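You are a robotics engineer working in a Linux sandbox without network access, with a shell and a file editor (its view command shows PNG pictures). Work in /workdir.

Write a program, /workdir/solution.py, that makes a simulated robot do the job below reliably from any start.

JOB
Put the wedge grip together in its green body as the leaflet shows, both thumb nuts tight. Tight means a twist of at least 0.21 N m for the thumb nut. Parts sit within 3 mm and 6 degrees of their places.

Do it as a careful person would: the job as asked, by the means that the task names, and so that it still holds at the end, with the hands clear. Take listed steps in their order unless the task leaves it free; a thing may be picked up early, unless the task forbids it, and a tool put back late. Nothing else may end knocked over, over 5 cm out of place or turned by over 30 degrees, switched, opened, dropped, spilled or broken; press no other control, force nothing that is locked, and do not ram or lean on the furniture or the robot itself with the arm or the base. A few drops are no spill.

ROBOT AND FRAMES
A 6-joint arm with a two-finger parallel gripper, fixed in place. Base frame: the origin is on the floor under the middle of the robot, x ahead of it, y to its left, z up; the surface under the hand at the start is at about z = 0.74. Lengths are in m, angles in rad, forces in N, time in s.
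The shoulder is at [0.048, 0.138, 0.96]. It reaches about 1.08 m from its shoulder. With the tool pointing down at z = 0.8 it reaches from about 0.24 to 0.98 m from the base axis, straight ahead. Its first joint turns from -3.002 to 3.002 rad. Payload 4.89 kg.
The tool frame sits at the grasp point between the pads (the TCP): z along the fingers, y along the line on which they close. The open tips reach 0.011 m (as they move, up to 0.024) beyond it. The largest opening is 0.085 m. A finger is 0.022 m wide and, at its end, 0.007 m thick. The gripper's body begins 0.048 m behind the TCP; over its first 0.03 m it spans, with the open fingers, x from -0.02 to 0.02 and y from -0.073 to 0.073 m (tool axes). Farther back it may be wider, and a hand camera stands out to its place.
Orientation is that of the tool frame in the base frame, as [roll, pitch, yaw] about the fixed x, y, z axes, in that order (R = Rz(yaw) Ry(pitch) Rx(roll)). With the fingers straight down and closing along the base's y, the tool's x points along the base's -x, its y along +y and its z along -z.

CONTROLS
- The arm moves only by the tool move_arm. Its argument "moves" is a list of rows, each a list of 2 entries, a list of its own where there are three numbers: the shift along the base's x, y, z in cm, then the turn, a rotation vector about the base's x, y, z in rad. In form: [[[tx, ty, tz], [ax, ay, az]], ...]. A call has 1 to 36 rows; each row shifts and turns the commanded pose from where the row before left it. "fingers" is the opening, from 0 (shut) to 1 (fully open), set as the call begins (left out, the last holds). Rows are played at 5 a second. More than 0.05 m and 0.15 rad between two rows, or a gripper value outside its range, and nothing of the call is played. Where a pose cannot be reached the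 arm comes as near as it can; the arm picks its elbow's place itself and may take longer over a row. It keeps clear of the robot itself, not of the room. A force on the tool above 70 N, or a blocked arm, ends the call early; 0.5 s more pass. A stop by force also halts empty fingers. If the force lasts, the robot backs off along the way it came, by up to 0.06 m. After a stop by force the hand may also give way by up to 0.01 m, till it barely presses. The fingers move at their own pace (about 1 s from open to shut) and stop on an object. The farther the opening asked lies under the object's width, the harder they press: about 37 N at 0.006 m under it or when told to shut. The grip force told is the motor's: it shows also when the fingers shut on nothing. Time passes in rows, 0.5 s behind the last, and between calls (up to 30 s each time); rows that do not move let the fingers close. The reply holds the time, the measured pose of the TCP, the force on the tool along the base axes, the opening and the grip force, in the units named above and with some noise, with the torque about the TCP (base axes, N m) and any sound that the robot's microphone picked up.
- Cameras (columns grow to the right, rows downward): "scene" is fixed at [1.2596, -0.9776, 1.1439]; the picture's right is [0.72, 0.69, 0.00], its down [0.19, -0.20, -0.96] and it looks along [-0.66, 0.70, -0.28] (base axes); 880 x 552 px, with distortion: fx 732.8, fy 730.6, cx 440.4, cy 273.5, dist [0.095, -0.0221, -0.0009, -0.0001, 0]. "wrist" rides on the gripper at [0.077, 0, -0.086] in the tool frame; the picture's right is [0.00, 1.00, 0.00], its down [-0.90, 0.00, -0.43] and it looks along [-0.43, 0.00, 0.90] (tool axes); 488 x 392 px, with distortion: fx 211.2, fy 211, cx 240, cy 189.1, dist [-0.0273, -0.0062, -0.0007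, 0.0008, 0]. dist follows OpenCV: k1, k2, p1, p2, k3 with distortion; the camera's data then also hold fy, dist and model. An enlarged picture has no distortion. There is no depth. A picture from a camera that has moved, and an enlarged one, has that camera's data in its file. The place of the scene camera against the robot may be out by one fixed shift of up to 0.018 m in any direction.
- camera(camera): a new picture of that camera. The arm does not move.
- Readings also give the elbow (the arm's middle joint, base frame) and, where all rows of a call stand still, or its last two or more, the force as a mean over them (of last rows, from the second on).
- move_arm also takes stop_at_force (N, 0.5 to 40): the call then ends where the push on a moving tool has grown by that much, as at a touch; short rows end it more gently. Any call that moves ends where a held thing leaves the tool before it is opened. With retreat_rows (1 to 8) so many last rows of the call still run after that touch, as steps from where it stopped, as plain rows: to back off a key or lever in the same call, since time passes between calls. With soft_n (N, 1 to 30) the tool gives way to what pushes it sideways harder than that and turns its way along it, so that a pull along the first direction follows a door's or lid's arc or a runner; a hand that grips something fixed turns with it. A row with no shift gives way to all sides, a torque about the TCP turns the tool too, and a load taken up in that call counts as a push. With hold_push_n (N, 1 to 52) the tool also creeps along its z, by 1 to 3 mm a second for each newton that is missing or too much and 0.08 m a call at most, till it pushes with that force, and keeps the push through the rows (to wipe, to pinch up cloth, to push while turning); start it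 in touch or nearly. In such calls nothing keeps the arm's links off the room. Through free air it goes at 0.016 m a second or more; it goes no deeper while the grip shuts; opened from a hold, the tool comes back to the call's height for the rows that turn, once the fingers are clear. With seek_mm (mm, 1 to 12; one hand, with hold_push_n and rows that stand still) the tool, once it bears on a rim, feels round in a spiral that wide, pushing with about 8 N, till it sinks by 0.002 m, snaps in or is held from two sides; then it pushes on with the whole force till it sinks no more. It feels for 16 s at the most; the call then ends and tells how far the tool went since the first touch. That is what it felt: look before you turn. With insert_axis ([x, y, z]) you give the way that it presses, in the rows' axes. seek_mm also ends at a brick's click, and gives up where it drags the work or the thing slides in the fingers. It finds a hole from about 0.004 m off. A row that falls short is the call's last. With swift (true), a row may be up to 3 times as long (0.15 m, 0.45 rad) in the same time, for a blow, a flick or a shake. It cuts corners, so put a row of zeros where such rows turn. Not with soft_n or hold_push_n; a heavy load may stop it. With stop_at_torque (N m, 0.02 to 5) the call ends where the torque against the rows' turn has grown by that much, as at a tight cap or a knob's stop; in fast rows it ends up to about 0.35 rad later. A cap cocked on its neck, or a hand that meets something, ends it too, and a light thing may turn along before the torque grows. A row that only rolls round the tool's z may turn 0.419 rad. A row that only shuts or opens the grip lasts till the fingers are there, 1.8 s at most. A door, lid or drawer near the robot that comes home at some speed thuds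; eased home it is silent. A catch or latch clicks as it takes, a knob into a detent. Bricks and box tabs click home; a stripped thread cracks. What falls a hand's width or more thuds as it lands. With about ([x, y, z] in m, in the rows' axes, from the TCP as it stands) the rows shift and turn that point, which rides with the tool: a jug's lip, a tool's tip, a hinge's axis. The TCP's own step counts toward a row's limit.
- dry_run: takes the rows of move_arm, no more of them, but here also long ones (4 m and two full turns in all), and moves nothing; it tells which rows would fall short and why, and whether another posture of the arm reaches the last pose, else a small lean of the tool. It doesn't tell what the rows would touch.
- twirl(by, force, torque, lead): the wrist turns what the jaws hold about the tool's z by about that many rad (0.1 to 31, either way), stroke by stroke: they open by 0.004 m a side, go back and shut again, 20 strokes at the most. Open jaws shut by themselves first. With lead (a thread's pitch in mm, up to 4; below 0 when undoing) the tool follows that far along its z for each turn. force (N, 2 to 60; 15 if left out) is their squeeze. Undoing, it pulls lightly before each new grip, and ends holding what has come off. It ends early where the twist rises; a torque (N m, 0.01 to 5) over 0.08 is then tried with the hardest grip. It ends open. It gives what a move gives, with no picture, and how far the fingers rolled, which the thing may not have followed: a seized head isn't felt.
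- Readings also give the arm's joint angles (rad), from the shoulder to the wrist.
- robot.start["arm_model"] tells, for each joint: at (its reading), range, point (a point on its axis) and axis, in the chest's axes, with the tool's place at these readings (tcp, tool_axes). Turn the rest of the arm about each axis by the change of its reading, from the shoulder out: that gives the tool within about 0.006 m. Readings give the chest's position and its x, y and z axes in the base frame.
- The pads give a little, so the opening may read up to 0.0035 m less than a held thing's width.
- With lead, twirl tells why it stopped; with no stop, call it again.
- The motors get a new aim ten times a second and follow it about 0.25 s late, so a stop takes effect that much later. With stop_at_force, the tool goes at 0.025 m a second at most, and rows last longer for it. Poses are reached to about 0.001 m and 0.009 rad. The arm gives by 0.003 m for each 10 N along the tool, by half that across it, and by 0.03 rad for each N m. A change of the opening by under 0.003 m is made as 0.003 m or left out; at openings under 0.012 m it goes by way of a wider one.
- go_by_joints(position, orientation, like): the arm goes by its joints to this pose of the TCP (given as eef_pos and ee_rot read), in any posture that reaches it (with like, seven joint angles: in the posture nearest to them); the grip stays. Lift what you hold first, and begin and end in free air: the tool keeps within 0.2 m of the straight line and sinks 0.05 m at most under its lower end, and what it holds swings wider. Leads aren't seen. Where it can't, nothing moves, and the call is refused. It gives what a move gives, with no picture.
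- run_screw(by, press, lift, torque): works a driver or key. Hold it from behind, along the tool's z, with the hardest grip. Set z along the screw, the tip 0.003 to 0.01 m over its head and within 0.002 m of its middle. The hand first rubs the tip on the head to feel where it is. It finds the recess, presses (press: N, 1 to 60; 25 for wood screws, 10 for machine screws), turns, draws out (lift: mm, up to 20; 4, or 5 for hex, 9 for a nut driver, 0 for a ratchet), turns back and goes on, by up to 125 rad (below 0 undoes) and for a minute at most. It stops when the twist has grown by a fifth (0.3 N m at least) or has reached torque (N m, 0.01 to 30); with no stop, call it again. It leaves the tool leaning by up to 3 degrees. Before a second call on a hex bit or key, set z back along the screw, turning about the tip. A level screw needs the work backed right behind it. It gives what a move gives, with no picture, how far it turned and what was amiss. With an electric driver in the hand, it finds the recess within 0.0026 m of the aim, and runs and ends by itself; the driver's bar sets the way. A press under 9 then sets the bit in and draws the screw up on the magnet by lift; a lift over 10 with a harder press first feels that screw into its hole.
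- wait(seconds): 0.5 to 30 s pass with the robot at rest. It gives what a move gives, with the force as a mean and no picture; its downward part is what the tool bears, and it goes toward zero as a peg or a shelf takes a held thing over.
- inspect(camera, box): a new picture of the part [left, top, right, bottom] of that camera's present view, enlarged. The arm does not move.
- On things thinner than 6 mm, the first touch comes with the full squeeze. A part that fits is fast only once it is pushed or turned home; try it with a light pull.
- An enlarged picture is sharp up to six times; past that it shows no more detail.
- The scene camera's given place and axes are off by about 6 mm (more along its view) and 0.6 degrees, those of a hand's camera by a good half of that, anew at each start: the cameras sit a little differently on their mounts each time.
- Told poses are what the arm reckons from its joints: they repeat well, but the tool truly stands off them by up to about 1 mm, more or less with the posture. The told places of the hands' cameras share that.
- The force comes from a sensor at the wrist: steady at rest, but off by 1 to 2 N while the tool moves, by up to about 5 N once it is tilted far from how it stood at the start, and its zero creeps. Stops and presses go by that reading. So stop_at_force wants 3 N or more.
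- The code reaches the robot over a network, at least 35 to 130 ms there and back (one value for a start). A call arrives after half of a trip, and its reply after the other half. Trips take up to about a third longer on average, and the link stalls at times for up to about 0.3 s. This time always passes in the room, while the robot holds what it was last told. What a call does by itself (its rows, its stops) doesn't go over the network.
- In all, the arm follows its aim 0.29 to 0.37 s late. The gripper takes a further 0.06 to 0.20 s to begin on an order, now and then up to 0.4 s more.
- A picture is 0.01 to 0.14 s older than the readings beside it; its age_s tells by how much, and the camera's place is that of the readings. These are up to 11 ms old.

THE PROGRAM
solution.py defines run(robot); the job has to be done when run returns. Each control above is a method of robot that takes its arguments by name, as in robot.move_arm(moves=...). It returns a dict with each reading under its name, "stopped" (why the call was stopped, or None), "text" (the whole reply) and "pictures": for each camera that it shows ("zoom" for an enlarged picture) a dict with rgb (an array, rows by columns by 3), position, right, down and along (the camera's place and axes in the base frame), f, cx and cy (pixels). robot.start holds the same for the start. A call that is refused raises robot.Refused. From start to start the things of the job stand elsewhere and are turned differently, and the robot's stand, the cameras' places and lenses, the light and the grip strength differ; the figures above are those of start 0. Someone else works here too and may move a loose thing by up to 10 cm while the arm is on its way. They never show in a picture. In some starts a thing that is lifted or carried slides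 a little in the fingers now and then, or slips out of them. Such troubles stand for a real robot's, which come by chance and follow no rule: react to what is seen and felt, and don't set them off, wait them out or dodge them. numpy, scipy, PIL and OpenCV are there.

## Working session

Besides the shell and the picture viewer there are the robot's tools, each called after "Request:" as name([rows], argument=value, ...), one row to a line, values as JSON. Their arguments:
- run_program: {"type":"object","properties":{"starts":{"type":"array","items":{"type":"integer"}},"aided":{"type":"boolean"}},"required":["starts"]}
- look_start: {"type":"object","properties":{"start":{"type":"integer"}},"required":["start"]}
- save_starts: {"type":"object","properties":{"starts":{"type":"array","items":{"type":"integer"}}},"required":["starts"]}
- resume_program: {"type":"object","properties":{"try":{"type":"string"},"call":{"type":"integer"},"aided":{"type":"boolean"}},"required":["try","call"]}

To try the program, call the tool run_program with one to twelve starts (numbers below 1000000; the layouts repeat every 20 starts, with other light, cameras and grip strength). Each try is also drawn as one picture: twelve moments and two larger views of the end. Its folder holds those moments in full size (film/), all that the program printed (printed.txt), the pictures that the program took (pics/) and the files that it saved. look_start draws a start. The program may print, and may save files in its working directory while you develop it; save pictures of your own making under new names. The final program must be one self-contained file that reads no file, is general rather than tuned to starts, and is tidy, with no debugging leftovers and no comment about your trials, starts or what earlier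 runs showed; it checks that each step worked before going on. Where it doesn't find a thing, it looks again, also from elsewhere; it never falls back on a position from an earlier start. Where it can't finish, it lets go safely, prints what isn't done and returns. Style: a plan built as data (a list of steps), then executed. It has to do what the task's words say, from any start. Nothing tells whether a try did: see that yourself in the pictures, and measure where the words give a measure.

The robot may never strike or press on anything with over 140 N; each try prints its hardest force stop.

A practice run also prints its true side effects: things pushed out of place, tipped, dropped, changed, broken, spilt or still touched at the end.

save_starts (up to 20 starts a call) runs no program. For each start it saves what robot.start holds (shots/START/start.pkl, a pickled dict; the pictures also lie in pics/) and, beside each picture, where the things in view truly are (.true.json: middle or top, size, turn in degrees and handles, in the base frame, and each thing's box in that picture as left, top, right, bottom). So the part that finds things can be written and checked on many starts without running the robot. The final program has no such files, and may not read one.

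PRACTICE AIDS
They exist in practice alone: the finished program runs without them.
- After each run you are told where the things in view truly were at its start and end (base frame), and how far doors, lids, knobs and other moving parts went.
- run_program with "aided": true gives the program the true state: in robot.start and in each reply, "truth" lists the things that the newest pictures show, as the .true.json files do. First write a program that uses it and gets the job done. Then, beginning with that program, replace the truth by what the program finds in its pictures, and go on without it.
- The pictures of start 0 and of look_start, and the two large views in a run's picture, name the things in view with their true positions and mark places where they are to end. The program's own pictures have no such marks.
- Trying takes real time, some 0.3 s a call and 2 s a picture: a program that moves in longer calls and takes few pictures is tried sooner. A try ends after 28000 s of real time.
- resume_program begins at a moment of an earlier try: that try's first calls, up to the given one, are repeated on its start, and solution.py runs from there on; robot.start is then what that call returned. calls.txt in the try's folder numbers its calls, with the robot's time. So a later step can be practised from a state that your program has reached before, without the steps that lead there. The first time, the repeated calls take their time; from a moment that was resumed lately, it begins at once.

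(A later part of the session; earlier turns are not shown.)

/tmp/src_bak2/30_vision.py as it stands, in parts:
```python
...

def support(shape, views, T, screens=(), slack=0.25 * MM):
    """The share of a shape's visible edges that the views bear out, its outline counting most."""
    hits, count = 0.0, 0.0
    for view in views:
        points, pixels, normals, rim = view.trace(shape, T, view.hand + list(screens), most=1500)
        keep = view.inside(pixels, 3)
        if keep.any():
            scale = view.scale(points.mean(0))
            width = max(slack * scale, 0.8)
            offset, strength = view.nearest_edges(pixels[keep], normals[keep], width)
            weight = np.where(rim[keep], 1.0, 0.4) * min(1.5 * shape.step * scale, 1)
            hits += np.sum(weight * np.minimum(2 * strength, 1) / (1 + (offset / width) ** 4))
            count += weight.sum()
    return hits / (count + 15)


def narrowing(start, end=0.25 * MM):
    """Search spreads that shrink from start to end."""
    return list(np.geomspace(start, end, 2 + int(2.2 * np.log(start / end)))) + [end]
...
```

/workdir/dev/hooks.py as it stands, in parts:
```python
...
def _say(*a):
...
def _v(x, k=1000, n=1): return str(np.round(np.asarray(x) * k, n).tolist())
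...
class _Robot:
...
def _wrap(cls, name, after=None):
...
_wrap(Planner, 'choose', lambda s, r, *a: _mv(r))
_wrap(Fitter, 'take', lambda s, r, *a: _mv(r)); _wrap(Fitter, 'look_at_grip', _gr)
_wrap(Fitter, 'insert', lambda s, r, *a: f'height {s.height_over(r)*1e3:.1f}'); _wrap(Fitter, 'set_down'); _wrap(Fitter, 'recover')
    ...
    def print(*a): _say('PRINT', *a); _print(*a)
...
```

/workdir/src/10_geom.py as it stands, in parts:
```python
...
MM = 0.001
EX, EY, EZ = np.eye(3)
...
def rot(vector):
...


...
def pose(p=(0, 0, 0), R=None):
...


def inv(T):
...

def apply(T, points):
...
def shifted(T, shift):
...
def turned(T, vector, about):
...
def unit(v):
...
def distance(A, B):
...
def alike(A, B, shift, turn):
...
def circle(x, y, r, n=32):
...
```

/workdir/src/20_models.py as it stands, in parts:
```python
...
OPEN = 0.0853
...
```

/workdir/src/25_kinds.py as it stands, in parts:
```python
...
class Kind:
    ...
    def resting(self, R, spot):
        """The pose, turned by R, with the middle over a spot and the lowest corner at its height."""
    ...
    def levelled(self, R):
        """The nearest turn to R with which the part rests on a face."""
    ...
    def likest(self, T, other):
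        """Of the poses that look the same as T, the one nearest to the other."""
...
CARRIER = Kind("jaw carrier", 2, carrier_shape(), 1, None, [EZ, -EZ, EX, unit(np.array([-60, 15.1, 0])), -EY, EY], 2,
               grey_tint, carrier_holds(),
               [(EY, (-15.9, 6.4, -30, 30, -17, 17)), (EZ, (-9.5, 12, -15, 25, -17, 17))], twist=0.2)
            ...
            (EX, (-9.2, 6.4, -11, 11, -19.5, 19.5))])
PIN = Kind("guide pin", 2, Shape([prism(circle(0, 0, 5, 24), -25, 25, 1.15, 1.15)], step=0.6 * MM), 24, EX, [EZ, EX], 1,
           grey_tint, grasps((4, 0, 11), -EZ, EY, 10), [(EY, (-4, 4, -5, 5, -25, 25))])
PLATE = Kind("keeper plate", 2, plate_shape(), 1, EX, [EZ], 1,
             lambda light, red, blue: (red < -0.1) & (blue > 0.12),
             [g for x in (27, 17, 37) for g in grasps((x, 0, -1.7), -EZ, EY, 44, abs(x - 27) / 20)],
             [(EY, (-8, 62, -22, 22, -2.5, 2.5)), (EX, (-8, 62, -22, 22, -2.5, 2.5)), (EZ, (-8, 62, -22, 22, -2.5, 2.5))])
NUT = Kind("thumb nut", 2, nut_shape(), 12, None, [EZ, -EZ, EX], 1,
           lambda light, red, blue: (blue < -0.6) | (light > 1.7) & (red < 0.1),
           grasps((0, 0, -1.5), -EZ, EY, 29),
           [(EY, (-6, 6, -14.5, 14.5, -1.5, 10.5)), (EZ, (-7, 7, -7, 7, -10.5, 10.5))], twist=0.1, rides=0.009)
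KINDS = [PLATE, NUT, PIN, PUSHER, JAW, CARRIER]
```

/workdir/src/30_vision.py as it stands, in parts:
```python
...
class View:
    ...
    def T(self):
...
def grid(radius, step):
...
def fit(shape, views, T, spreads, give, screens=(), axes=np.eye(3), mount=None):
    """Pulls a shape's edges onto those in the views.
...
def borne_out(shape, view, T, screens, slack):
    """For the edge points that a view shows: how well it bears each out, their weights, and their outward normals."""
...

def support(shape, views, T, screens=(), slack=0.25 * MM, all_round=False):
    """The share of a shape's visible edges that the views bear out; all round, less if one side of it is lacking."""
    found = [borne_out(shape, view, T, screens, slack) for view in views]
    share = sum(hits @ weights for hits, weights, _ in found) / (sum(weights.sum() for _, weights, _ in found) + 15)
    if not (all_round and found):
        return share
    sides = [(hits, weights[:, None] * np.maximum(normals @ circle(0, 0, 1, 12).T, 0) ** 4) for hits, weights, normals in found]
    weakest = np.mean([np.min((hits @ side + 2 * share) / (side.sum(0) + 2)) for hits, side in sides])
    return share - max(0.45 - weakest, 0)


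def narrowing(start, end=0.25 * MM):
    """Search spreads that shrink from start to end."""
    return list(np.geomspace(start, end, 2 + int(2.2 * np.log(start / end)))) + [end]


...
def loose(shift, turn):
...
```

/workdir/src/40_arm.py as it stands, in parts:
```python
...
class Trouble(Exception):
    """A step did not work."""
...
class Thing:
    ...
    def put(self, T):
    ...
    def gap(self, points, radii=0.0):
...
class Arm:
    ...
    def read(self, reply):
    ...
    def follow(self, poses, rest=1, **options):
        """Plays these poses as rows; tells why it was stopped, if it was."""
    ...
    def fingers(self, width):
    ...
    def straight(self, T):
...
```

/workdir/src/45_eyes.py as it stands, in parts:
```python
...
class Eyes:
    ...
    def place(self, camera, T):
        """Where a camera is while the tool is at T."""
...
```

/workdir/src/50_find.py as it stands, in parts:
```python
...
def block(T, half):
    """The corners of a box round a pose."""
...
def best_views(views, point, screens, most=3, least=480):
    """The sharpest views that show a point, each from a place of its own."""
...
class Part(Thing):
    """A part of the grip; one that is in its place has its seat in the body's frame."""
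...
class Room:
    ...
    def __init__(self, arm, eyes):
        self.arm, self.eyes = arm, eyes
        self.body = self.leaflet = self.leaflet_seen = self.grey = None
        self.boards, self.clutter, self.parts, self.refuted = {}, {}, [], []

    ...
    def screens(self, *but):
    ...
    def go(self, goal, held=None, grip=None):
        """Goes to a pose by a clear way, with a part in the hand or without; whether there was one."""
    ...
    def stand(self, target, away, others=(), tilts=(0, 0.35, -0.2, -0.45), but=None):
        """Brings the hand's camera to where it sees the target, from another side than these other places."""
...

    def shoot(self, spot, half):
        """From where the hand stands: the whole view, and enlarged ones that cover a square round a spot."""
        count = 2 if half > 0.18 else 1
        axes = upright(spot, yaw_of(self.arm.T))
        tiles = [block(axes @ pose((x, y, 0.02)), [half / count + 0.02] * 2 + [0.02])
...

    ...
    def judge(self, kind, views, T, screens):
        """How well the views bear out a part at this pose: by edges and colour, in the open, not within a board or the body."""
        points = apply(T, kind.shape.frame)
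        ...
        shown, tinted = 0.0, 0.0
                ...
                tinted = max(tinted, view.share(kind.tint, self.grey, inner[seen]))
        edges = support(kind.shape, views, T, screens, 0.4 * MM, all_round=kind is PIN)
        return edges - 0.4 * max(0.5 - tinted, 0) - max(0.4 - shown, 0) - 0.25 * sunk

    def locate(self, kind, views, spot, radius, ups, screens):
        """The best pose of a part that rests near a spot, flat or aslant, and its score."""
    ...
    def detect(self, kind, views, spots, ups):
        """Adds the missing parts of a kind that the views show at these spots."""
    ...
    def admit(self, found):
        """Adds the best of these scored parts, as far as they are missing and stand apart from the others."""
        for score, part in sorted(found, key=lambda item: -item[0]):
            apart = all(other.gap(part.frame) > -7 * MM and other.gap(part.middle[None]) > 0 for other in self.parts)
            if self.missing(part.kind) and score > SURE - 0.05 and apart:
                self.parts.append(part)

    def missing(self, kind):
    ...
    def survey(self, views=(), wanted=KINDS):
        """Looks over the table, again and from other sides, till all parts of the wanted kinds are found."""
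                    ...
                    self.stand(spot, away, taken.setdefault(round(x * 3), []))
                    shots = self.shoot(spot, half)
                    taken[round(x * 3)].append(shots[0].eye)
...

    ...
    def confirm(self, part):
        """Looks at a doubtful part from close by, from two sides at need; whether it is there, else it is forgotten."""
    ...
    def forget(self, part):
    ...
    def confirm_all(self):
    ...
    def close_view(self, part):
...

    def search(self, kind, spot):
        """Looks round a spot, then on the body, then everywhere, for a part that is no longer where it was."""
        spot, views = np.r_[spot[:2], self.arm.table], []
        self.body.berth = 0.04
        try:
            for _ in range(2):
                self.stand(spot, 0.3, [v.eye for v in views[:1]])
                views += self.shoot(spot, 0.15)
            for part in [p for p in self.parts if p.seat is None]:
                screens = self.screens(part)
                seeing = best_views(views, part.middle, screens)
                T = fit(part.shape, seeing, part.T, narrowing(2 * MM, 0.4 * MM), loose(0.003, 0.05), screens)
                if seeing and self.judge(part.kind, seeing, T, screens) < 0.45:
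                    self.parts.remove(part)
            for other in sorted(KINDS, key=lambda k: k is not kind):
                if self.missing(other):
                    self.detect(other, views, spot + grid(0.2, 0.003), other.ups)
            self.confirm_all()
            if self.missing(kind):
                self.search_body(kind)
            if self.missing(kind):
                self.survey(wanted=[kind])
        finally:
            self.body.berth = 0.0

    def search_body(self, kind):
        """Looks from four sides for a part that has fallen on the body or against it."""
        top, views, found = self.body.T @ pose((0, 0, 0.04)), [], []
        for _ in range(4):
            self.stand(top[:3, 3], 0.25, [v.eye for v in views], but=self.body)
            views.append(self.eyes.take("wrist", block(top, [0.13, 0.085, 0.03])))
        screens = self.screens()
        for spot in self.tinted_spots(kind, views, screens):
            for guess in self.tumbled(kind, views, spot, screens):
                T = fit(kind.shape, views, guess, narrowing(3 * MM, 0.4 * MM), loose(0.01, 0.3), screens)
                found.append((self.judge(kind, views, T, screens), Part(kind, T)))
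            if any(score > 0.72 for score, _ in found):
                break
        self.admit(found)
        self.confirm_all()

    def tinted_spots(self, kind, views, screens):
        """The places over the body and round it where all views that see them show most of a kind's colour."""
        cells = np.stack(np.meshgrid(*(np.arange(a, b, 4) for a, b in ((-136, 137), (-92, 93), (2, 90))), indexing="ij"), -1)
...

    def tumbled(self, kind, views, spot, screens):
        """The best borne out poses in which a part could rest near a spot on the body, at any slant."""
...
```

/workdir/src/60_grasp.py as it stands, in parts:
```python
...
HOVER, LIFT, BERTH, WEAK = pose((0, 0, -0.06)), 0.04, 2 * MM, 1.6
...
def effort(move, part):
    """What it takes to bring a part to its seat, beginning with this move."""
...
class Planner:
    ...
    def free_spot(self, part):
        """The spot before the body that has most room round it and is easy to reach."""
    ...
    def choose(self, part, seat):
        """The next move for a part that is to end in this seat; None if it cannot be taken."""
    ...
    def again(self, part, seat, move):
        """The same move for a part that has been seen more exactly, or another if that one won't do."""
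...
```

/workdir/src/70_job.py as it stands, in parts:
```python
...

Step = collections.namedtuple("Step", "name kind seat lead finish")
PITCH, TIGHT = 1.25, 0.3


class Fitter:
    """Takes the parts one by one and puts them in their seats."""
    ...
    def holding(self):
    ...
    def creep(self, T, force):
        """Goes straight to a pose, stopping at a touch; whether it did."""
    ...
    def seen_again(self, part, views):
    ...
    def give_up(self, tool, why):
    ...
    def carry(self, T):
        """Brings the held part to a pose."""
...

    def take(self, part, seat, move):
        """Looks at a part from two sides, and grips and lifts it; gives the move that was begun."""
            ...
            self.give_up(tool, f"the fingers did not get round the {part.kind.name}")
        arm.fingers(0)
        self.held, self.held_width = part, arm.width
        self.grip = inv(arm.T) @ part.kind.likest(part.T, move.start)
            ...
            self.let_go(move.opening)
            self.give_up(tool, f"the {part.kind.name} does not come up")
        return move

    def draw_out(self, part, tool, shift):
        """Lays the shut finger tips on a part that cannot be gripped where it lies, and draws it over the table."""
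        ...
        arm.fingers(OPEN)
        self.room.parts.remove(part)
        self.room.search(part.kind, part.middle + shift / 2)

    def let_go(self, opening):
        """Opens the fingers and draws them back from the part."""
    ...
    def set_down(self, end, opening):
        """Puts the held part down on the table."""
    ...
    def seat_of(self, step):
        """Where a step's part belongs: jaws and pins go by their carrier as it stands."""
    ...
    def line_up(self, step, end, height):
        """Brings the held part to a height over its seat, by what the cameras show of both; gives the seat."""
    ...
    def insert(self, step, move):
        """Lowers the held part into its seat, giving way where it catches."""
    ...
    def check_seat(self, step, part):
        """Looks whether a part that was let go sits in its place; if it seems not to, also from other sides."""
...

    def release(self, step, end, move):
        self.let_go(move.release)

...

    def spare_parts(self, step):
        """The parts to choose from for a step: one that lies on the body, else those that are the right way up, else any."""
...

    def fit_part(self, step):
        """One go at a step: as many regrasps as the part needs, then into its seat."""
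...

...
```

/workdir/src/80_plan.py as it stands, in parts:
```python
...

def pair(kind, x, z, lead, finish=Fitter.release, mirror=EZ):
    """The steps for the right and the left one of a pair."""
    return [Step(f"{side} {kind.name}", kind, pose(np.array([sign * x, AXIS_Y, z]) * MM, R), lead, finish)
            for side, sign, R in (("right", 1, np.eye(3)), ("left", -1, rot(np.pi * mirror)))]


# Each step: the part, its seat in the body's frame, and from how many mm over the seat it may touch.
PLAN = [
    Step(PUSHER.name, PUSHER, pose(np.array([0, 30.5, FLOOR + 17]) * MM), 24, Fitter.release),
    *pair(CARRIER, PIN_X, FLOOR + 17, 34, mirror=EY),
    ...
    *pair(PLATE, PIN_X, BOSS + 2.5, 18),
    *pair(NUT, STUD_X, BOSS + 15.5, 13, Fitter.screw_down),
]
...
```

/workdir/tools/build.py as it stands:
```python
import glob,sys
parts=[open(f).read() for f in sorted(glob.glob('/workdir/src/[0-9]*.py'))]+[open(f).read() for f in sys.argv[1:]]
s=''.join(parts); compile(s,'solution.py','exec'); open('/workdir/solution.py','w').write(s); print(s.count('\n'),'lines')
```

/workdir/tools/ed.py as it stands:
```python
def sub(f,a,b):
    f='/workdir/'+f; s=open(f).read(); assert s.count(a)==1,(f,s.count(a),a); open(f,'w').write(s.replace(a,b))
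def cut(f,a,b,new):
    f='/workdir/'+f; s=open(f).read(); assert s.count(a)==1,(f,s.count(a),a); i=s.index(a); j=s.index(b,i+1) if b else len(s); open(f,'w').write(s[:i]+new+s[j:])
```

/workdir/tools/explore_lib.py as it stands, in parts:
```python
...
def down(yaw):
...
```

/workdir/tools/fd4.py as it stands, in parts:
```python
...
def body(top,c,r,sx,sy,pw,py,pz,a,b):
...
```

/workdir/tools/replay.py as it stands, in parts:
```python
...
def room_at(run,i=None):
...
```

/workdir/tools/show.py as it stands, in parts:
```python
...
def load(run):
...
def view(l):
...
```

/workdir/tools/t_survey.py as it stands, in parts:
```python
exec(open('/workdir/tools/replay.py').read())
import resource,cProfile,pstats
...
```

View /tmp/v.png

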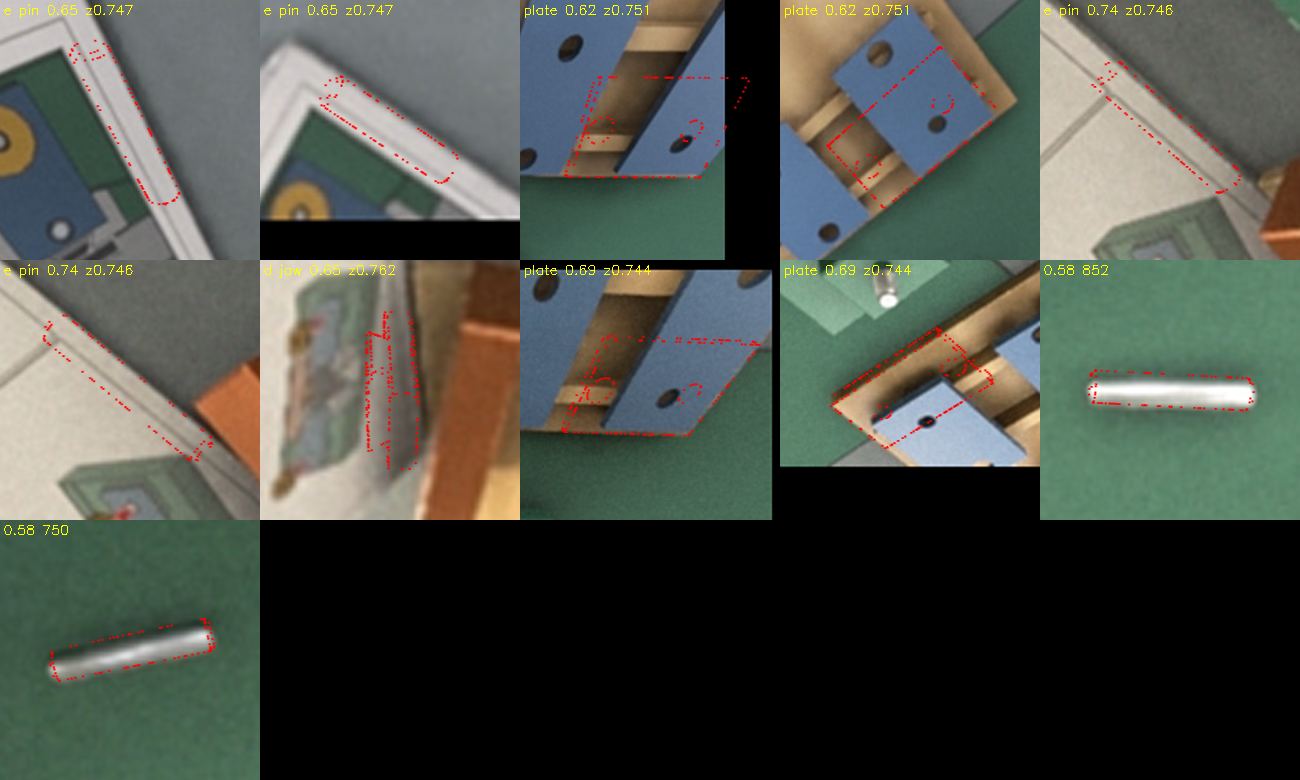

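```bash
cd /workdir && export OMP_NUM_THREADS=1 && cat > /tmp/t27.py <<'E'
exec(open('/workdir/tools/replay.py').read())
C=pickle.load(open('/tmp/c1.pkl','rb'))
def rep(tag,room,vs,T,sc):
    a=support(PIN.shape,vs,T,sc,.0004); b=support(PIN.shape,vs,T,sc,.0004,True)
    on=[support(PIN.shape,vs,T@pose((0,0,z)),sc,.0004) for z in (-.05,.05)]
    print(tag,f'{a:.2f} round {b:.2f} on {on[0]:.2f} {on[1]:.2f} judge {room.judge(PIN,vs,T,sc):.2f}')
for run in sorted({c['run'] for c in C}):
    L,room,i=room_at(run); room.parts=[p for p in room.parts if p.kind is not PIN]
    for c in (c for c in C if c['run']==run and c['hide'] and c['kind']=='guide pin' and c['old']>.5):
        rep(('T' if c['err']<.005 else 'f')+run,room,[view(L[j]) for j in c['views']],c['T'],room.screens())
L,room,i=room_at('025',174); views=[view(L[j]) for j in range(171,175)]; room.parts=[p for p in room.parts if p.kind is not PIN or p.seat is not None];sc=room.screens()
for tag,spot in (('f',[.708,-.293,.747]),('T',[.771,-.155,.74])):
    spot=np.array(spot); vs=best_views(views,spot,sc); s,T=room.locate(PIN,vs,spot,.012,PIN.ups,sc); rep(tag,room,vs,T,sc)
for j in (185,197,198,199,204,205,210): rep(f'f{j}',room,[view(L[j])],L[j]['fits'][-1][1],sc)
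for j in (169,170): rep(f'T{j}',room,[view(L[j])],L[j]['fits'][0][1],sc)
L,room,i=room_at('019_start15',113); room.parts=[p for p in room.parts if p.kind is not PIN or p.seat is not None];sc=room.screens()
for j in (113,114): rep(f'T{j}',room,[view(L[j])],L[j]['fits'][0][1],sc)
E
python /tmp/t27.py
```

```text
T018_start16 0.67 round 0.67 on 0.00 0.13 judge 0.67
T018_start16 0.75 round 0.75 on 0.00 0.18 judge 0.75
f018_start16 0.76 round 0.69 on 0.25 0.05 judge 0.65
f025_start7 0.51 round 0.18 on 0.42 0.25 judge 0.18
f025_start7 0.56 round 0.35 on 0.19 0.27 judge 0.35
T025_start7 0.72 round 0.72 on 0.00 0.22 judge 0.72
f025_start7 0.84 round 0.84 on 0.80 0.70 judge 0.74
f 0.70 round 0.68 on 0.32 0.58 judge 0.68
T 0.59 round 0.58 on 0.08 0.11 judge 0.58
f185 0.35 round 0.00 on 0.29 0.43 judge 0.00
f197 0.59 round 0.37 on 0.28 0.57 judge 0.36
f198 0.61 round 0.46 on 0.28 0.55 judge 0.44
f199 0.58 round 0.47 on 0.00 0.68 judge 0.22
f204 0.83 round 0.83 on 0.63 0.60 judge -0.02
f205 0.43 round 0.10 on 0.33 0.46 judge -0.15
f210 0.61 round 0.49 on 0.07 0.38 judge -0.11
T169 0.81 round 0.81 on 0.00 0.28 judge 0.81
T170 0.82 round 0.82 on 0.00 0.14 judge 0.82
T113 0.77 round 0.77 on 0.07 0.09 judge 0.77
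T114 0.71 round 0.71 on 0.10 0.09 judge 0.71
```

```bash
cd /workdir && export OMP_NUM_THREADS=1 && pkill -f t21.py; cat > /tmp/e.py <<'E'
exec(open('/workdir/tools/ed.py').read())
f='src/30_vision.py'
cut(f,'def support(','def narrowing','''def support(shape, views, T, screens=(), slack=0.25 * MM):
    """The share of a shape's visible edges that the views bear out, its outline counting most."""
    found = [borne_out(shape, view, T, screens, slack) for view in views]
    return sum(hits @ weights for hits, weights, _ in found) / (sum(weights.sum() for _, weights, _ in found) + 15)


def rod_doubt(shape, views, T, screens, slack):
    """What speaks against a rod, which any two lines side by side resemble: an end lacking, or the lines running on."""
    weakest = []
    for view in views:
        hits, weights, normals = borne_out(shape, view, T, screens, slack)
        sides = weights[:, None] * np.maximum(normals @ circle(0, 0, 1, 12).T, 0) ** 4
        weakest.append(np.min((hits @ sides + 1) / (sides.sum(0) + 2)))
    beyond = max(support(shape, views, T @ pose((0, 0, side * shape.radius)), screens, slack) for side in (-2, 2))
    return max(0.45 - np.mean(weakest), 0) + 0.6 * max(beyond - 0.3, 0)


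''')
f='src/50_find.py'
sub(f,'''        edges = support(kind.shape, views, T, screens, 0.4 * MM, all_round=kind is PIN)
        return edges - 0.4 * max(0.5 - tinted, 0) - max(0.4 - shown, 0) - 0.25 * sunk
''','''        doubt = 0.4 * max(0.5 - tinted, 0) + max(0.4 - shown, 0) + 0.25 * sunk
        if kind is PIN and views:
            doubt += rod_doubt(kind.shape, views, T, screens, 0.4 * MM)
        return support(kind.shape, views, T, screens, 0.4 * MM) - doubt
''')
sub(f,'''    def shoot(self, spot, half):
        """From where the hand stands: the whole view, and enlarged ones that cover a square round a spot."""
        count = 2 if half > 0.18 else 1
''','''    def shoot(self, spot, half, count):
        """From where the hand stands: the whole view, and count by count enlarged ones of a square round a spot."""
''')
sub(f,"shots = self.shoot(spot, half)","shots = self.shoot(spot, half, 2 if half > 0.18 else 1)")
cut(f,'    def search(self','    def search_body','''    def search(self, kind, spot):
        """Looks round a spot, then on the body, then everywhere, for a part that is no longer where it was."""
        spot, views = np.r_[spot[:2], self.arm.table], []
        self.body.berth = 0.04
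        try:
            for _ in range(2):
                self.stand(spot, 0.3, [v.eye for v in views[:1]])
                views += self.shoot(spot, 0.15, 2)
            for part in [p for p in self.parts if p.seat is None]:
                screens = self.screens(part)
                seeing = best_views(views, part.middle, screens)
                T = fit(part.shape, seeing, part.T, narrowing(2 * MM, 0.4 * MM), loose(0.003, 0.05), screens)
                if seeing and self.judge(part.kind, seeing, T, screens) < 0.45:
                    self.parts.remove(part)
            for _ in range(3):
                refuted = len(self.refuted)
                for other in sorted(KINDS, key=lambda k: k is not kind):
                    if self.missing(other):
                        self.detect(other, views, spot + grid(0.2, 0.003), other.ups)
                self.confirm_all()
                if len(self.refuted) == refuted:
                    break
            if self.missing(kind):
                self.search_body(kind)
            if self.missing(kind):
                self.survey(wanted=[kind])
        finally:
            self.body.berth = 0.0

''')
E
python /tmp/e.py; python /tmp/t27.py 2>&1 | tail -3; sed -i 's/b=support(PIN.shape,vs,T,sc,.0004,True)/b=0/' /tmp/t27.py; python /tmp/t27.py | awk '{printf "%s %s; ", $1, $NF}'; echo; python /tmp/t9.py
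```

```text
    a=support(PIN.shape,vs,T,sc,.0004); b=support(PIN.shape,vs,T,sc,.0004,True)
                                          ~~~~~~~^^^^^^^^^^^^^^^^^^^^^^^^^^^^^^
TypeError: support() takes from 3 to 5 positional arguments but 6 were given
T018_start16 0.67; T018_start16 0.75; f018_start16 0.58; f025_start7 0.10; f025_start7 0.34; T025_start7 0.72; f025_start7 0.38; f 0.47; T 0.57; f185 -0.05; f197 0.22; f198 0.30; f199 0.00; f204 -0.22; f205 -0.23; f210 -0.20; T169 0.81; T170 0.82; T113 0.77; T114 0.71; 
018_start15 2.8s cost 1.03 0.63 w 0.032 open 0.046 gap 0.0188 hand 0.0134 [0.1297 1.211  0.7362 2.3791 1.7655 0.3969] [0.9932 0.2099 0.7919] [ 0.4323 -0.1387 -0.891 ] [0. 0. 1.]
018_start15 1.1s cost 0.98 0.63 w 0.032 open 0.046 gap 0.0188 hand 0.0134 [0.1297 1.211  0.7362 2.3791 1.7655 0.3969] [0.9932 0.2099 0.7919] [ 0.4323 -0.1387 -0.891 ] [0. 0. 1.]
drag 0.5346143245697021 (array([0.9965, 0.2163, 0.8086]), array([ 0.4684,  0.1021, -0.8776]), array([-0.0328,  0.0377,  0.    ]), array([ 0.0692,  1.1527,  0.8365,  2.4847,  1.5012, -0.1279]), np.float64(0.023233181598192716), np.float64(0.0345280963461197))
018_start19 3.0s cost 1.71 0.81 w 0.032 open 0.046 gap 0.0041 hand 0.0151 [-0.7936  0.9738  1.2506  2.679   1.635   0.1316] [ 0.7465 -0.529   0.7875] [ 0.2616 -0.3574 -0.8966] [0. 0. 1.]
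018_start19 3.0s cost 1.68 0.81 w 0.032 open 0.046 gap 0.0041 hand 0.0151 [-0.7936  0.9738  1.2506  2.679   1.635   0.1316] [ 0.7465 -0.529   0.7875] [ 0.2616 -0.3574 -0.8966] [0. 0. 1.]
drag 0.5547678470611572 (array([ 0.7515, -0.5262,  0.8058]), array([ 0.5175, -0.226 , -0.8253]), array([0.0012, 0.05  , 0.    ]), array([-0.8772,  0.9408,  1.3452,  2.8347,  1.3146, -0.393 ]), np.float64(0.00796612647273686), np.float64(0.028400060069959654))
015_start11 None
015_start11 None
drag 0.21727633476257324 (array([0.9923, 0.3126, 0.782 ]), array([ 0.5357,  0.1784, -0.8253]), array([-0.0402,  0.0297,  0.    ]), array([ 0.165 ,  1.2378,  0.7904,  2.6224,  1.4827, -0.1295]), np.float64(0.00784918304618247), np.float64(0.015600726594232395))
4.3s cost 0.73 0.71 w 0.039 [0.7141 0.2611 0.7669] [ 0.     -0.0001 -1.    ] [-1.  0.  0.] [-0.  0. -1.] False
2.3s cost 2.09 0.55 w 0.040 [0.6625 0.5729 0.7669] [ 0.7049 -0.0558 -0.7071] [0. 0. 1.] [-0.459   0.5379 -0.7071] False
0.2s cost 0.63 0.00 w 0.040 [0.6727 0.5699 0.7945] [ 0.  0. -1.] [-0.0009 -0.0022  1.    ] [ 0.0022  0.0009 -1.    ] True
```

```bash
cd /workdir && cp solution.py /tmp/solution_dev.py && cat > solution.py <<'E'
import numpy as np
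def show(tag,r): print(tag,r['time'],r['eef_pos'],r['ee_rot'][2],'T',r['wrist_torque'],'F',r['ft_force'],r['gripper_width'],r['grip_force'],r['stopped'],[l for l in r['text'].split('\n') if 'rolled' in l or 'strokes' in l or 'sound' in l])
Z=[[0,0,0],[0,0,0]]
def run(robot):
    show('start',robot.wait(seconds=1))
    show('shut',robot.move_arm(moves=[Z]*5,fingers=0))
    for k in range(5): show('tighten',robot.move_arm(moves=[[[0,0,0],[0,0,-0.012]]]+[Z]*2))
    for k in range(10): show('loosen',robot.move_arm(moves=[[[0,0,0],[0,0,0.015]]]+[Z]*2))
    for k in range(4):
        r=robot.twirl(by=-31,lead=-1.25); show('undo',r)
        if r['stopped']: break
    show('lift',robot.move_arm(moves=[[[0,0,.4],[0,0,0]]]*6+[Z],stop_at_force=15))
E
sed -n 396,399p runs/019_start15/calls.txt
```

```text
396 748.5 s twirl
397 815.1 s twirl
398 853.1 s twirl
399 855.5 s move_arm
```

Request:
resume_program(try="019_start15", call=398, aided=true)

```text
start 15: the program ran to its end; ended at 1154 s after 22 calls; force stops 0; side effects: none; picture: runs/026_start15/film.png
truly, at the start (base frame, m): pusher block middle [0.916, 0.009, 0.757], turned 85.0 degrees; jaw carrier middle [0.924, 0.126, 0.765], turned -48.0 degrees; toothed jaw middle [0.924, 0.262, 0.767], turned 166.0 degrees; jaw carrier middle [1.0, 0.205, 0.765], turned -108.0 degrees; toothed jaw middle [0.78, -0.036, 0.759], turned -4.0 degrees; guide pin middle [0.478, 0.415, 0.773], turned 129.0 degrees; keeper plate middle [0.605, 0.531, 0.76], turned -51.0 degrees; guide pin middle [0.44, 0.461, 0.773], turned 129.0 degrees; keeper plate middle [0.548, 0.484, 0.76], turned 129.0 degrees; thumb nut middle [0.487, 0.588, 0.758], turned -137.0 degrees; thumb nut middle [0.457, 0.552,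 0.758], turned 129.0 degrees; wedge grip leaflet middle [0.511, 0.171, 0.873], turned 134.0 degrees
truly, at the end (base frame, m): pusher block middle [0.685, 0.332, 0.773], turned 135.0 degrees; jaw carrier middle [0.739, 0.336, 0.773], turned -45.0 degrees; toothed jaw middle [0.724, 0.351, 0.779], turned -45.0 degrees; jaw carrier middle [0.69, 0.385, 0.773], turned 135.0 degrees; toothed jaw middle [0.704, 0.371, 0.779], turned 135.0 degrees; guide pin middle [0.692, 0.383, 0.781], turned -19.0 degrees; keeper plate middle [0.756, 0.32, 0.793], turned -45.0 degrees; guide pin middle [0.737, 0.338, 0.781], turned 40.0 degrees; keeper plate middle [0.673, 0.403, 0.793], turned 135.0 degrees; thumb nut middle [0.487, 0.588, 0.758], turned -137.0 degrees; thumb nut middle [0.659, 0.416, 0.814], turned -179.0 degrees; grip body middle [0.707, 0.353, 0.774], turned 135.0 degrees; pin board middle [0.51, 0.518, 0.754], turned 129.0 degrees; wedge grip leaflet middle [0.512, 0.171, 0.873], turned 134.0 degrees; jaw board middle [0.895, 0.177, 0.744], turned 132.0 degrees; blue t-shirt middle [0.322, 0.652, 0.79], its own corners (two of the hem, then the upper outer ends) [[0.36, 0.555, 0.746], [0.351, 0.589, 0.745], [0.418, 0.612, 0.774], [0.408, 0.604, 0.748]], the middle of its top edge [0.297, 0.707, 0.825], 12% lying open
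start 854.7 [0.6583, 0.416, 0.8294] -3.021 T [0.04, 0.02, -0.01] F [0.3, -0.3, -0.3] 0.0451 0.0 None []
shut 856.8 [0.6583, 0.416, 0.8295] -3.019 T [0.05, -0.05, 0.07] F [1.2, -0.1, -0.1] 0.0281 31.8 None []
tighten 858.2 [0.6583, 0.416, 0.8295] -3.021 T [0.01, -0.08, 0.26] F [1.2, 0.1, -0.4] 0.0281 31.8 None []
tighten 859.5 [0.6583, 0.416, 0.8295] -3.028 T [0.02, 0.12, 0.4] F [0.1, -1.0, 0.6] 0.0281 32.3 None []
tighten 860.8 [0.6583, 0.416, 0.8295] -3.044 T [0.11, -0.1, 0.44] F [0.1, -0.1, -0.5] 0.0281 31.2 None []
tighten 862.2 [0.6583, 0.416, 0.8294] -3.056 T [0.01, 0.06, 0.41] F [-0.9, -1.3, 1.0] 0.0281 32.0 None []
tighten 863.5 [0.6583, 0.416, 0.8294] -3.065 T [0.01, 0.0, 0.53] F [1.1, -0.2, -0.6] 0.0281 32.3 None []
loosen 864.9 [0.6583, 0.4161, 0.8294] -3.061 T [0.16, 0.02, 0.15] F [0.0, -0.8, 0.2] 0.0281 31.1 None []
loosen 866.2 [0.6583, 0.4161, 0.8294] -3.051 T [-0.06, 0.09, -0.03] F [0.9, -0.2, -0.2] 0.0281 32.1 None []
loosen 867.5 [0.6583, 0.416, 0.8294] -3.042 T [0.11, 0.06, -0.13] F [0.0, -0.8, 0.4] 0.0276 32.0 None []
loosen 868.9 [0.6583, 0.416, 0.8294] -3.028 T [-0.05, 0.22, -0.19] F [1.1, -0.3, -0.2] 0.0276 31.9 None []
loosen 870.2 [0.6583, 0.416, 0.8294] -3.016 T [0.12, 0.11, -0.33] F [-0.3, -0.2, 0.2] 0.0276 32.2 None []
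loosen 871.5 [0.6583, 0.4161, 0.8294] -3.002 T [-0.24, 0.01, -0.21] F [1.0, 0.2, -0.5] 0.0276 31.9 None []
loosen 872.9 [0.6583, 0.416, 0.8294] -2.986 T [-0.14, -0.03, -0.31] F [1.1, 0.7, -0.3] 0.0281 31.7 None []
loosen 874.2 [0.6583, 0.416, 0.8294] -2.978 T [-0.13, 0.02, -0.48] F [0.4, -0.6, -0.1] 0.0281 32.0 None []
loosen 875.5 [0.6583, 0.416, 0.8293] -2.962 T [-0.21, -0.03, -0.38] F [0.8, -0.5, -0.2] 0.0281 32.2 None []
loosen 876.9 [0.6583, 0.416, 0.8293] -2.946 T [0.27, 0.23, -0.43] F [0.8, -0.3, -0.3] 0.0281 32.0 None []
undo 946.2 [0.659, 0.416, 0.8328] -0.134 T [0.04, 0.02, -0.01] F [0.4, -0.2, -0.8] 0.042 0.0 None ['fingers rolled: -15.359', 'strokes: 6']
undo 1010.5 [0.6594, 0.4162, 0.8353] -0.136 T [0.13, 0.06, 0.0] F [0.6, -0.7, -0.2] 0.042 0.1 None ['fingers rolled: -12.566', 'strokes: 5']
undo 1074.7 [0.6591, 0.416, 0.8377] -0.131 T [0.08, 0.08, 0.02] F [0.9, -0.5, 0.0] 0.042 0.0 None ['fingers rolled: -12.566', 'strokes: 5']
undo 1151.4 [0.6586, 0.4159, 0.8397] 0.007 T [0.18, 0.02, -0.01] F [0.3, -1.0, -0.5] 0.042 0.0 None ['fingers rolled: -12.584', 'strokes: 7']
lift 1153.6 [0.6583, 0.4157, 0.8642] 0.007 T [0.14, 0.01, -0.01] F [0.4, -0.8, -1.0] 0.042 0.2 None []
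```

```bash
cd /workdir && export OMP_NUM_THREADS=1
cat > /tmp/e.py <<'E'
exec(open('/workdir/tools/ed.py').read())
f='src/50_find.py'
sub(f,"self.body = self.leaflet = self.leaflet_seen = self.grey = None","self.body = self.leaflet = self.leaflet_seen = self.grey = self.due = None")
sub(f,'''            apart = all(other.gap(part.frame) > -7 * MM and other.gap(part.middle[None]) > 0 for other in self.parts)
''','''            others = [other for other in self.parts if (part.kind, other.kind) != (PIN, CARRIER)]
            apart = all(other.gap(part.frame) > -7 * MM and other.gap(part.middle[None]) > 0 for other in others)
''')
cut(f,'    def search_body(','    def tinted_spots','''    def search_body(self, kind):
        """Looks from four sides for a part that has fallen into its seat, on the body or against it."""
        top, views, found = self.body.T @ pose((0, 0, 0.04)), [], []
        for _ in range(4):
            self.stand(top[:3, 3], 0.25, [v.eye for v in views], but=self.body)
            views.append(self.eyes.take("wrist", block(top, [0.13, 0.085, 0.03])))
        screens = self.screens()
        seats = [shifted(self.body.T @ self.due.seat, z * MM * EZ) for z in (0, 4, 8) if self.due.kind is kind]
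        heaps = (self.tumbled(kind, views, spot, screens) for spot in self.tinted_spots(kind, views, screens))
        for guesses in itertools.chain([seats], heaps):
            fits = [fit(kind.shape, views, T, narrowing(3 * MM, 0.4 * MM), loose(0.01, 0.3), screens) for T in guesses]
            found += [(self.judge(kind, views, T, screens), Part(kind, T)) for T in fits]
            if any(score > 0.72 for score, _ in found):
                break
        self.admit(found)
        self.confirm_all()

''')
f='src/70_job.py'
sub(f,'''Step = collections.namedtuple("Step", "name kind seat lead finish")
PITCH, TIGHT = 1.25, 0.3
''','''Step = collections.namedtuple("Step", "name kind seat lead torque")
PITCH = 1.25
''')
cut(f,'    def take(self','        arm.fingers(0)\n        self.held, self','''    def reach_round(self, part, seat, move):
        """Looks at a part from two sides, and brings the open fingers round it; gives the move that was begun."""
        arm, room = self.arm, self.room
        room.stand(part.middle, 0.19, [self.eyes.place("wrist", move.start @ move.grasp.pose @ HOVER)[:3, 3]], but=part)
        views = [room.close_view(part)]
        self.seen_again(part, views)
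        for _ in range(3):
            move = self.planner.again(part, seat, move)
            if move is None:
                raise Trouble(f"there is no room to take the {part.kind.name}")
            tool = move.start @ move.grasp.pose
            if len(views) > 1 and alike(tool @ HOVER, arm.aim, 0.01, 0.15):
                break
            arm.fingers(move.opening)
            if not room.go(tool @ HOVER):
                self.give_up(tool, f"there is no clear way to the {part.kind.name}")
            views.append(room.close_view(part))
            self.seen_again(part, views)
        tool = part.kind.likest(part.T, move.start) @ move.grasp.pose
        arm.fingers(move.opening)
        arm.straight(tool @ HOVER)
        self.creep(tool, 6)
        if distance(arm.T, tool) > 2.5 * MM:
            self.creep(tool @ HOVER, 20)
            self.give_up(tool, f"the fingers did not get round the {part.kind.name}")
        return move

    def take(self, part, move):
        """Grips the part that the fingers are round, and lifts it."""
        arm, tool = self.arm, self.arm.T
''')
sub(f,'''            self.give_up(tool, f"the {part.kind.name} does not come up")
        return move
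''','''            self.give_up(tool, f"the {part.kind.name} does not come up")
''')
sub(f,'''        self.room.parts.remove(part)
        self.room.search(part.kind, part.middle + shift / 2)
''','''        self.room.parts.remove(part)
        self.room.search(part.kind, part.middle + shift / 2)
''')
cut(f,'    def release(self','    def spare_parts','''    def twirl(self, turns, **options):
        """Turns a nut along its thread, as far as one call goes; tells why it was stopped, if it was."""
        self.arm.read(self.robot.twirl(by=float(np.clip(2 * np.pi * turns, -31, 31)), lead=PITCH * np.sign(turns), **options))
        self.arm.aim = self.arm.T
        return self.arm.reply["stopped"]

    def screw_down(self, end, torque):
        """Turns the nut down its stud; whether the twist has told that it is tight."""
        stopped = next(filter(None, (self.twirl(5, torque=torque) for _ in range(6))), "")
        self.grip = inv(self.arm.T) @ end
        return "twist" in stopped

    def unscrew(self, part, rise):
        """Turns the nut that the fingers are round back to the start of its thread, and draws back from it."""
        free = self.arm.T[2, 3] + rise
        for _ in range(6):
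            if self.arm.T[2, 3] > free or self.twirl(-(free - self.arm.T[2, 3]) / MM / PITCH - 0.2):
                break
        part.put(shifted(part.T, rise * EZ))
        self.creep(self.arm.aim @ HOVER, 12)

''')
cut(f,'    def fit_part(self',None,'''    def next_move(self, step):
        """The part to take for a step, and the move; first draws a part out where no good grip gets at it."""
        for _ in range(5):
            seat, spare = self.seat_of(step), self.spare_parts(step)
            move, part = min(((self.planner.choose(part, seat), part) for part in spare), key=lambda item: effort(*item))
            if move is not None and move.grasp.cost < WEAK:
                return part, move
            if self.room.confirm(part):
                drag = self.planner.drag(part)
                if drag:
                    self.draw_out(part, *drag)
                elif move := self.planner.choose(part, seat):
                    return part, move
                else:
                    self.room.forget(part)
        raise Trouble(f"there is no room to take a {step.kind.name}")

    def fit_part(self, step):
        """One go at a step: as many regrasps as the part needs, then into its seat."""
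        for _ in range(5):
            (part, move), seat = self.next_move(step), self.seat_of(step)
            move = self.reach_round(part, seat, move)
            if step.torque and distance(part.T, seat) < part.kind.rides - 2.5 * MM:
                self.unscrew(part, part.kind.rides - distance(part.T, seat))
                continue
            self.take(part, move)
            if not move.seats:
                self.set_down(move.end, move.release)
                continue
            end = self.insert(step, move)
            tight = not step.torque or self.screw_down(end, step.torque)
            self.let_go(max(move.release, self.arm.width))
            if not tight:
                raise Trouble(f"the {part.kind.name} did not come tight")
            return self.check_seat(step, part)
        raise Trouble(f"the {step.kind.name} could not be brought into the right grip")

    def recover(self):
        """After a trouble: puts down what is held, or looks for what has fallen."""
        arm, part = self.arm, self.held
        arm.follow([], rest=3)
        if self.holding():
            self.creep(shifted(arm.aim, 0.02 * EZ), 18)
            flat = part.kind.levelled((arm.T @ self.grip)[:3, :3])
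            self.set_down(part.kind.resting(flat, self.planner.free_spot(part)), arm.width + 0.014)
        else:
            self.held = None
            self.room.parts.remove(part)
            self.creep(shifted(arm.aim, LIFT * EZ), 10)
            arm.fingers(OPEN)
            self.room.search(part.kind, arm.T[:3, 3])

    def do(self, step):
        """Does a step, with further goes after a trouble; whether it is done."""
        self.room.due = step
        for _ in range(GOES):
            try:
                if self.held is not None:
                    self.recover()
                self.fit_part(step)
                return True
            except (Trouble, ValueError, self.robot.Refused) as trouble:
                print(f"{step.name}: {trouble}")
        return False

    def stand_clear(self):
        """Lowers what is still held till it rests and lets go of it, then lifts the hand away."""
        if self.holding():
            self.creep(shifted(self.arm.aim, (self.arm.table - self.arm.aim[2, 3]) * EZ), 4)
            self.let_go(self.arm.width + 0.01)
        self.creep(shifted(self.arm.aim, 0.08 * EZ), 12)
''')
sub(f,"PITCH = 1.25\n","PITCH, GOES = 1.25, 16\n")
f='src/80_plan.py'
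sub(f,"finish=Fitter.release, mirror","torque=None, mirror")
sub(f,"R), lead, finish)","R), lead, torque)")
sub(f,"24, Fitter.release)","24, None)")
sub(f,"13, Fitter.screw_down)","13, torque=0.3)")
sub(f,"and from how many mm over the seat it may touch.","from how many mm over the seat it may touch,\n# and the twist in N m to which it is screwed down.")
f='dev/hooks.py'
sub(f,"_wrap(Fitter, 'take', lambda","_wrap(Fitter, 'unscrew'); _wrap(Fitter, 'reach_round', lambda")
E
python /tmp/e.py; cat > dev/faults.py <<'E'


# ======================= fault injection: lets go of a step's part on the way to its seat
_rng = np.random.default_rng(SEED)
_count = collections.Counter()
_ins = Fitter.insert
def _ins2(self, step, move):
    where = WHERE(step, _count[step.name])
    if where:
        _count[step.name] += 1
        B, arm = self.room.body.T, self.arm
        end = step.kind.likest(self.seat_of(step), move.end)
        off = 0
        if where == 'near':
            way = unit((end[:3, 3] - arm.aim[:3, 3]) * [1, 1, 0]) * _rng.uniform(0, 0.07) + np.r_[_rng.normal(0, 0.01, 2), 0]
            arm.straight(shifted(arm.aim, _rng.uniform(0.02, 0.04) * EZ))
            self.room.go(shifted(turned(arm.aim, _rng.normal(0, 0.08, 3) * [1, 1, 3], arm.aim[:3, 3]), way), self.held, self.grip)
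        elif where == 'seat':
            self.carry(shifted(end, (step.lead + 14) * MM * EZ))
            self.line_up(step, end, (step.lead + 3) * MM)
            if _rng.random() < 0.6: self.creep(shifted(arm.aim, -8 * MM * EZ), 8)
        else:
            off = {'body': (_rng.uniform(-0.09, 0.09), _rng.uniform(-0.05, 0.05), _rng.uniform(0.095, 0.115)),
                   'table': (_rng.uniform(-0.1, 0.1), _rng.uniform(-0.17, -0.12), _rng.uniform(0.07, 0.11))}[where]
            T = pose(apply(B, off), rot(_rng.normal(0, 0.15, 3) * [1, 1, 4]) @ end[:3, :3])
            if not self.room.go(T @ inv(self.grip), self.held, self.grip):
                self.carry(pose(T[:3, 3], end[:3, :3]))
        w = arm.width
        arm.fingers(w + 0.02); arm.straight(shifted(arm.aim, 0.03 * EZ)); arm.fingers(0)
        _say('FAULT', step.name, where, _v(off))
        raise Trouble('test drop')
    return _ins(self, step, move)
Fitter.insert = _ins2
E
cat > /tmp/cfg.py <<'E'
SEED=2
WHERE=lambda step,n: "near" if n<1 and step.kind in (PIN,PLATE,NUT) else None
E
python tools/build.py dev/hooks.py /tmp/cfg.py dev/faults.py && python -c "import solution" && python --version
```

```text
2137 lines
Python 3.13.15
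```

Request:
run_program(starts=[12,13], aided=true)

```text
start 12: the program ran to its end; ended at 2782 s after 1423 calls; force stops 0; side effects: none; picture: runs/027_start12/film.png
truly, at the start (base frame, m): pusher block middle [0.633, 0.11, 0.765], turned -35.0 degrees; jaw carrier middle [0.771, 0.117, 0.765], turned -45.0 degrees; toothed jaw middle [0.853, 0.29, 0.759], turned 77.0 degrees; jaw carrier middle [0.806, 0.207, 0.765], turned 93.0 degrees; toothed jaw middle [0.935, 0.178, 0.759], turned 10.0 degrees; guide pin middle [0.357, 0.421, 0.773], turned 135.0 degrees; keeper plate middle [0.472, 0.55, 0.76], turned -45.0 degrees; guide pin middle [0.315, 0.463, 0.773], turned 135.0 degrees; keeper plate middle [0.419, 0.497, 0.76], turned 135.0 degrees; thumb nut middle [0.385, 0.619, 0.758], turned 135.0 degrees; thumb nut middle [0.327, 0.587, 0.758], turned -56.0 degrees; wedge grip leaflet middle [0.374, 0.17, 0.873], turned 136.0 degrees; grip body middle [0.565, 0.353, 0.774], turned 135.0 degrees; jaw board middle [0.739, 0.166, 0.744], turned 135.0 degrees; pin board middle [0.378, 0.527, 0.754], turned 135.0 degrees
truly, at the end (base frame, m): pusher block middle [0.544, 0.332, 0.773], turned 135.0 degrees; jaw carrier middle [0.598, 0.336, 0.773], turned -45.0 degrees; toothed jaw middle [0.563, 0.37, 0.779], turned 135.0 degrees; jaw carrier middle [0.548, 0.385, 0.773], turned 135.0 degrees; toothed jaw middle [0.583, 0.351, 0.779], turned -44.0 degrees; guide pin middle [0.551, 0.383, 0.781], turned 43.0 degrees; keeper plate middle [0.531, 0.402, 0.793], turned 135.0 degrees; guide pin middle [0.596, 0.338, 0.781], turned -124.0 degrees; keeper plate middle [0.614, 0.319, 0.793], turned -45.0 degrees; thumb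 nut middle [0.628, 0.305, 0.806], turned 49.0 degrees; thumb nut middle [0.518, 0.416, 0.806], turned 143.0 degrees; grip body middle [0.565, 0.353, 0.774], turned 135.0 degrees; jaw board middle [0.739, 0.166, 0.744], turned 135.0 degrees; wedge grip leaflet middle [0.374, 0.17, 0.873], turned 136.0 degrees; pin board middle [0.378, 0.527, 0.754], turned 135.0 degrees
right guide pin: test drop
left guide pin: no guide pin was in sight
left guide pin: test drop
right keeper plate: test drop
left keeper plate: test drop
right thumb nut: test drop
right thumb nut: the thumb nut was not where it had been seen
right thumb nut: the thumb nut was not where it had been seen
left thumb nut: no thumb nut was in sight
left thumb nut: no thumb nut was in sight
left thumb nut: no thumb nut was in sight
left thumb nut: no thumb nut was in sight
left thumb nut: no thumb nut was in sight
left thumb nut: test drop
the wedge grip is together

start 13: the program ran to its end; ended at 3056 s after 1818 calls; force stops 0; side effects: none; picture: runs/027_start13/film.png
truly, at the start (base frame, m): pusher block middle [0.871, 0.231, 0.765], turned -22.0 degrees; jaw carrier middle [0.807, 0.152, 0.765], turned -45.0 degrees; toothed jaw middle [0.588, -0.022, 0.759], turned 179.0 degrees; jaw carrier middle [0.725, 0.234, 0.765], turned 135.0 degrees; toothed jaw middle [0.822, 0.038, 0.759], turned -2.0 degrees; guide pin middle [0.392, 0.456, 0.773], turned 135.0 degrees; keeper plate middle [0.507, 0.585, 0.76], turned -45.0 degrees; guide pin middle [0.35, 0.499, 0.773], turned 135.0 degrees; keeper plate middle [0.455, 0.532, 0.76], turned 135.0 degrees; thumb nut middle [0.382, 0.635, 0.758], turned -96.0 degrees; thumb nut middle [0.357, 0.591, 0.758], turned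 135.0 degrees; wedge grip leaflet middle [0.422, 0.198, 0.873], turned 135.0 degrees; jaw board middle [0.774, 0.202, 0.744], turned 135.0 degrees
truly, at the end (base frame, m): pusher block middle [0.579, 0.367, 0.773], turned -45.0 degrees; jaw carrier middle [0.633, 0.372, 0.773], turned -45.0 degrees; toothed jaw middle [0.619, 0.386, 0.779], turned -45.0 degrees; jaw carrier middle [0.584, 0.42, 0.773], turned 135.0 degrees; toothed jaw middle [0.598, 0.406, 0.779], turned 135.0 degrees; guide pin middle [0.586, 0.419, 0.781], turned 45.0 degrees; keeper plate middle [0.507, 0.585, 0.76], turned -45.0 degrees; guide pin middle [0.317, 0.51, 0.763], turned 37.0 degrees; keeper plate middle [0.455, 0.532, 0.76], turned 135.0 degrees; thumb nut middle [0.382, 0.635, 0.758], turned -96.0 degrees; thumb nut middle [0.357, 0.591, 0.758], turned 135.0 degrees; jaw board middle [0.774, 0.202, 0.744], turned 135.0 degrees; grip body middle [0.601, 0.389, 0.774], turned 135.0 degrees; yellow duster middle [1.012, 0.044, 0.756], its own corners [[0.996, 0.065, 0.74], [0.924, 0.045, 0.757], [1.014, -0.041, 0.711], [1.081, 0.085, 0.741]], 24% lying open
right guide pin: test drop
left guide pin: no guide pin was in sight
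left guide pin: no guide pin was in sight
left guide pin: no guide pin was in sight
left guide pin: no guide pin was in sight
left guide pin: no guide pin was in sight
left guide pin: no guide pin was in sight
left guide pin: no guide pin was in sight
left guide pin: no guide pin was in sight
left guide pin: no guide pin was in sight
left guide pin: no guide pin was in sight
left guide pin: no guide pin was in sight
left guide pin: no guide pin was in sight
left guide pin: no guide pin was in sight
left guide pin: no guide pin was in sight
left guide pin: no guide pin was in sight
left guide pin: no guide pin was in sight
not done: left guide pin, right keeper plate, left keeper plate, right thumb nut, left thumb nut
```

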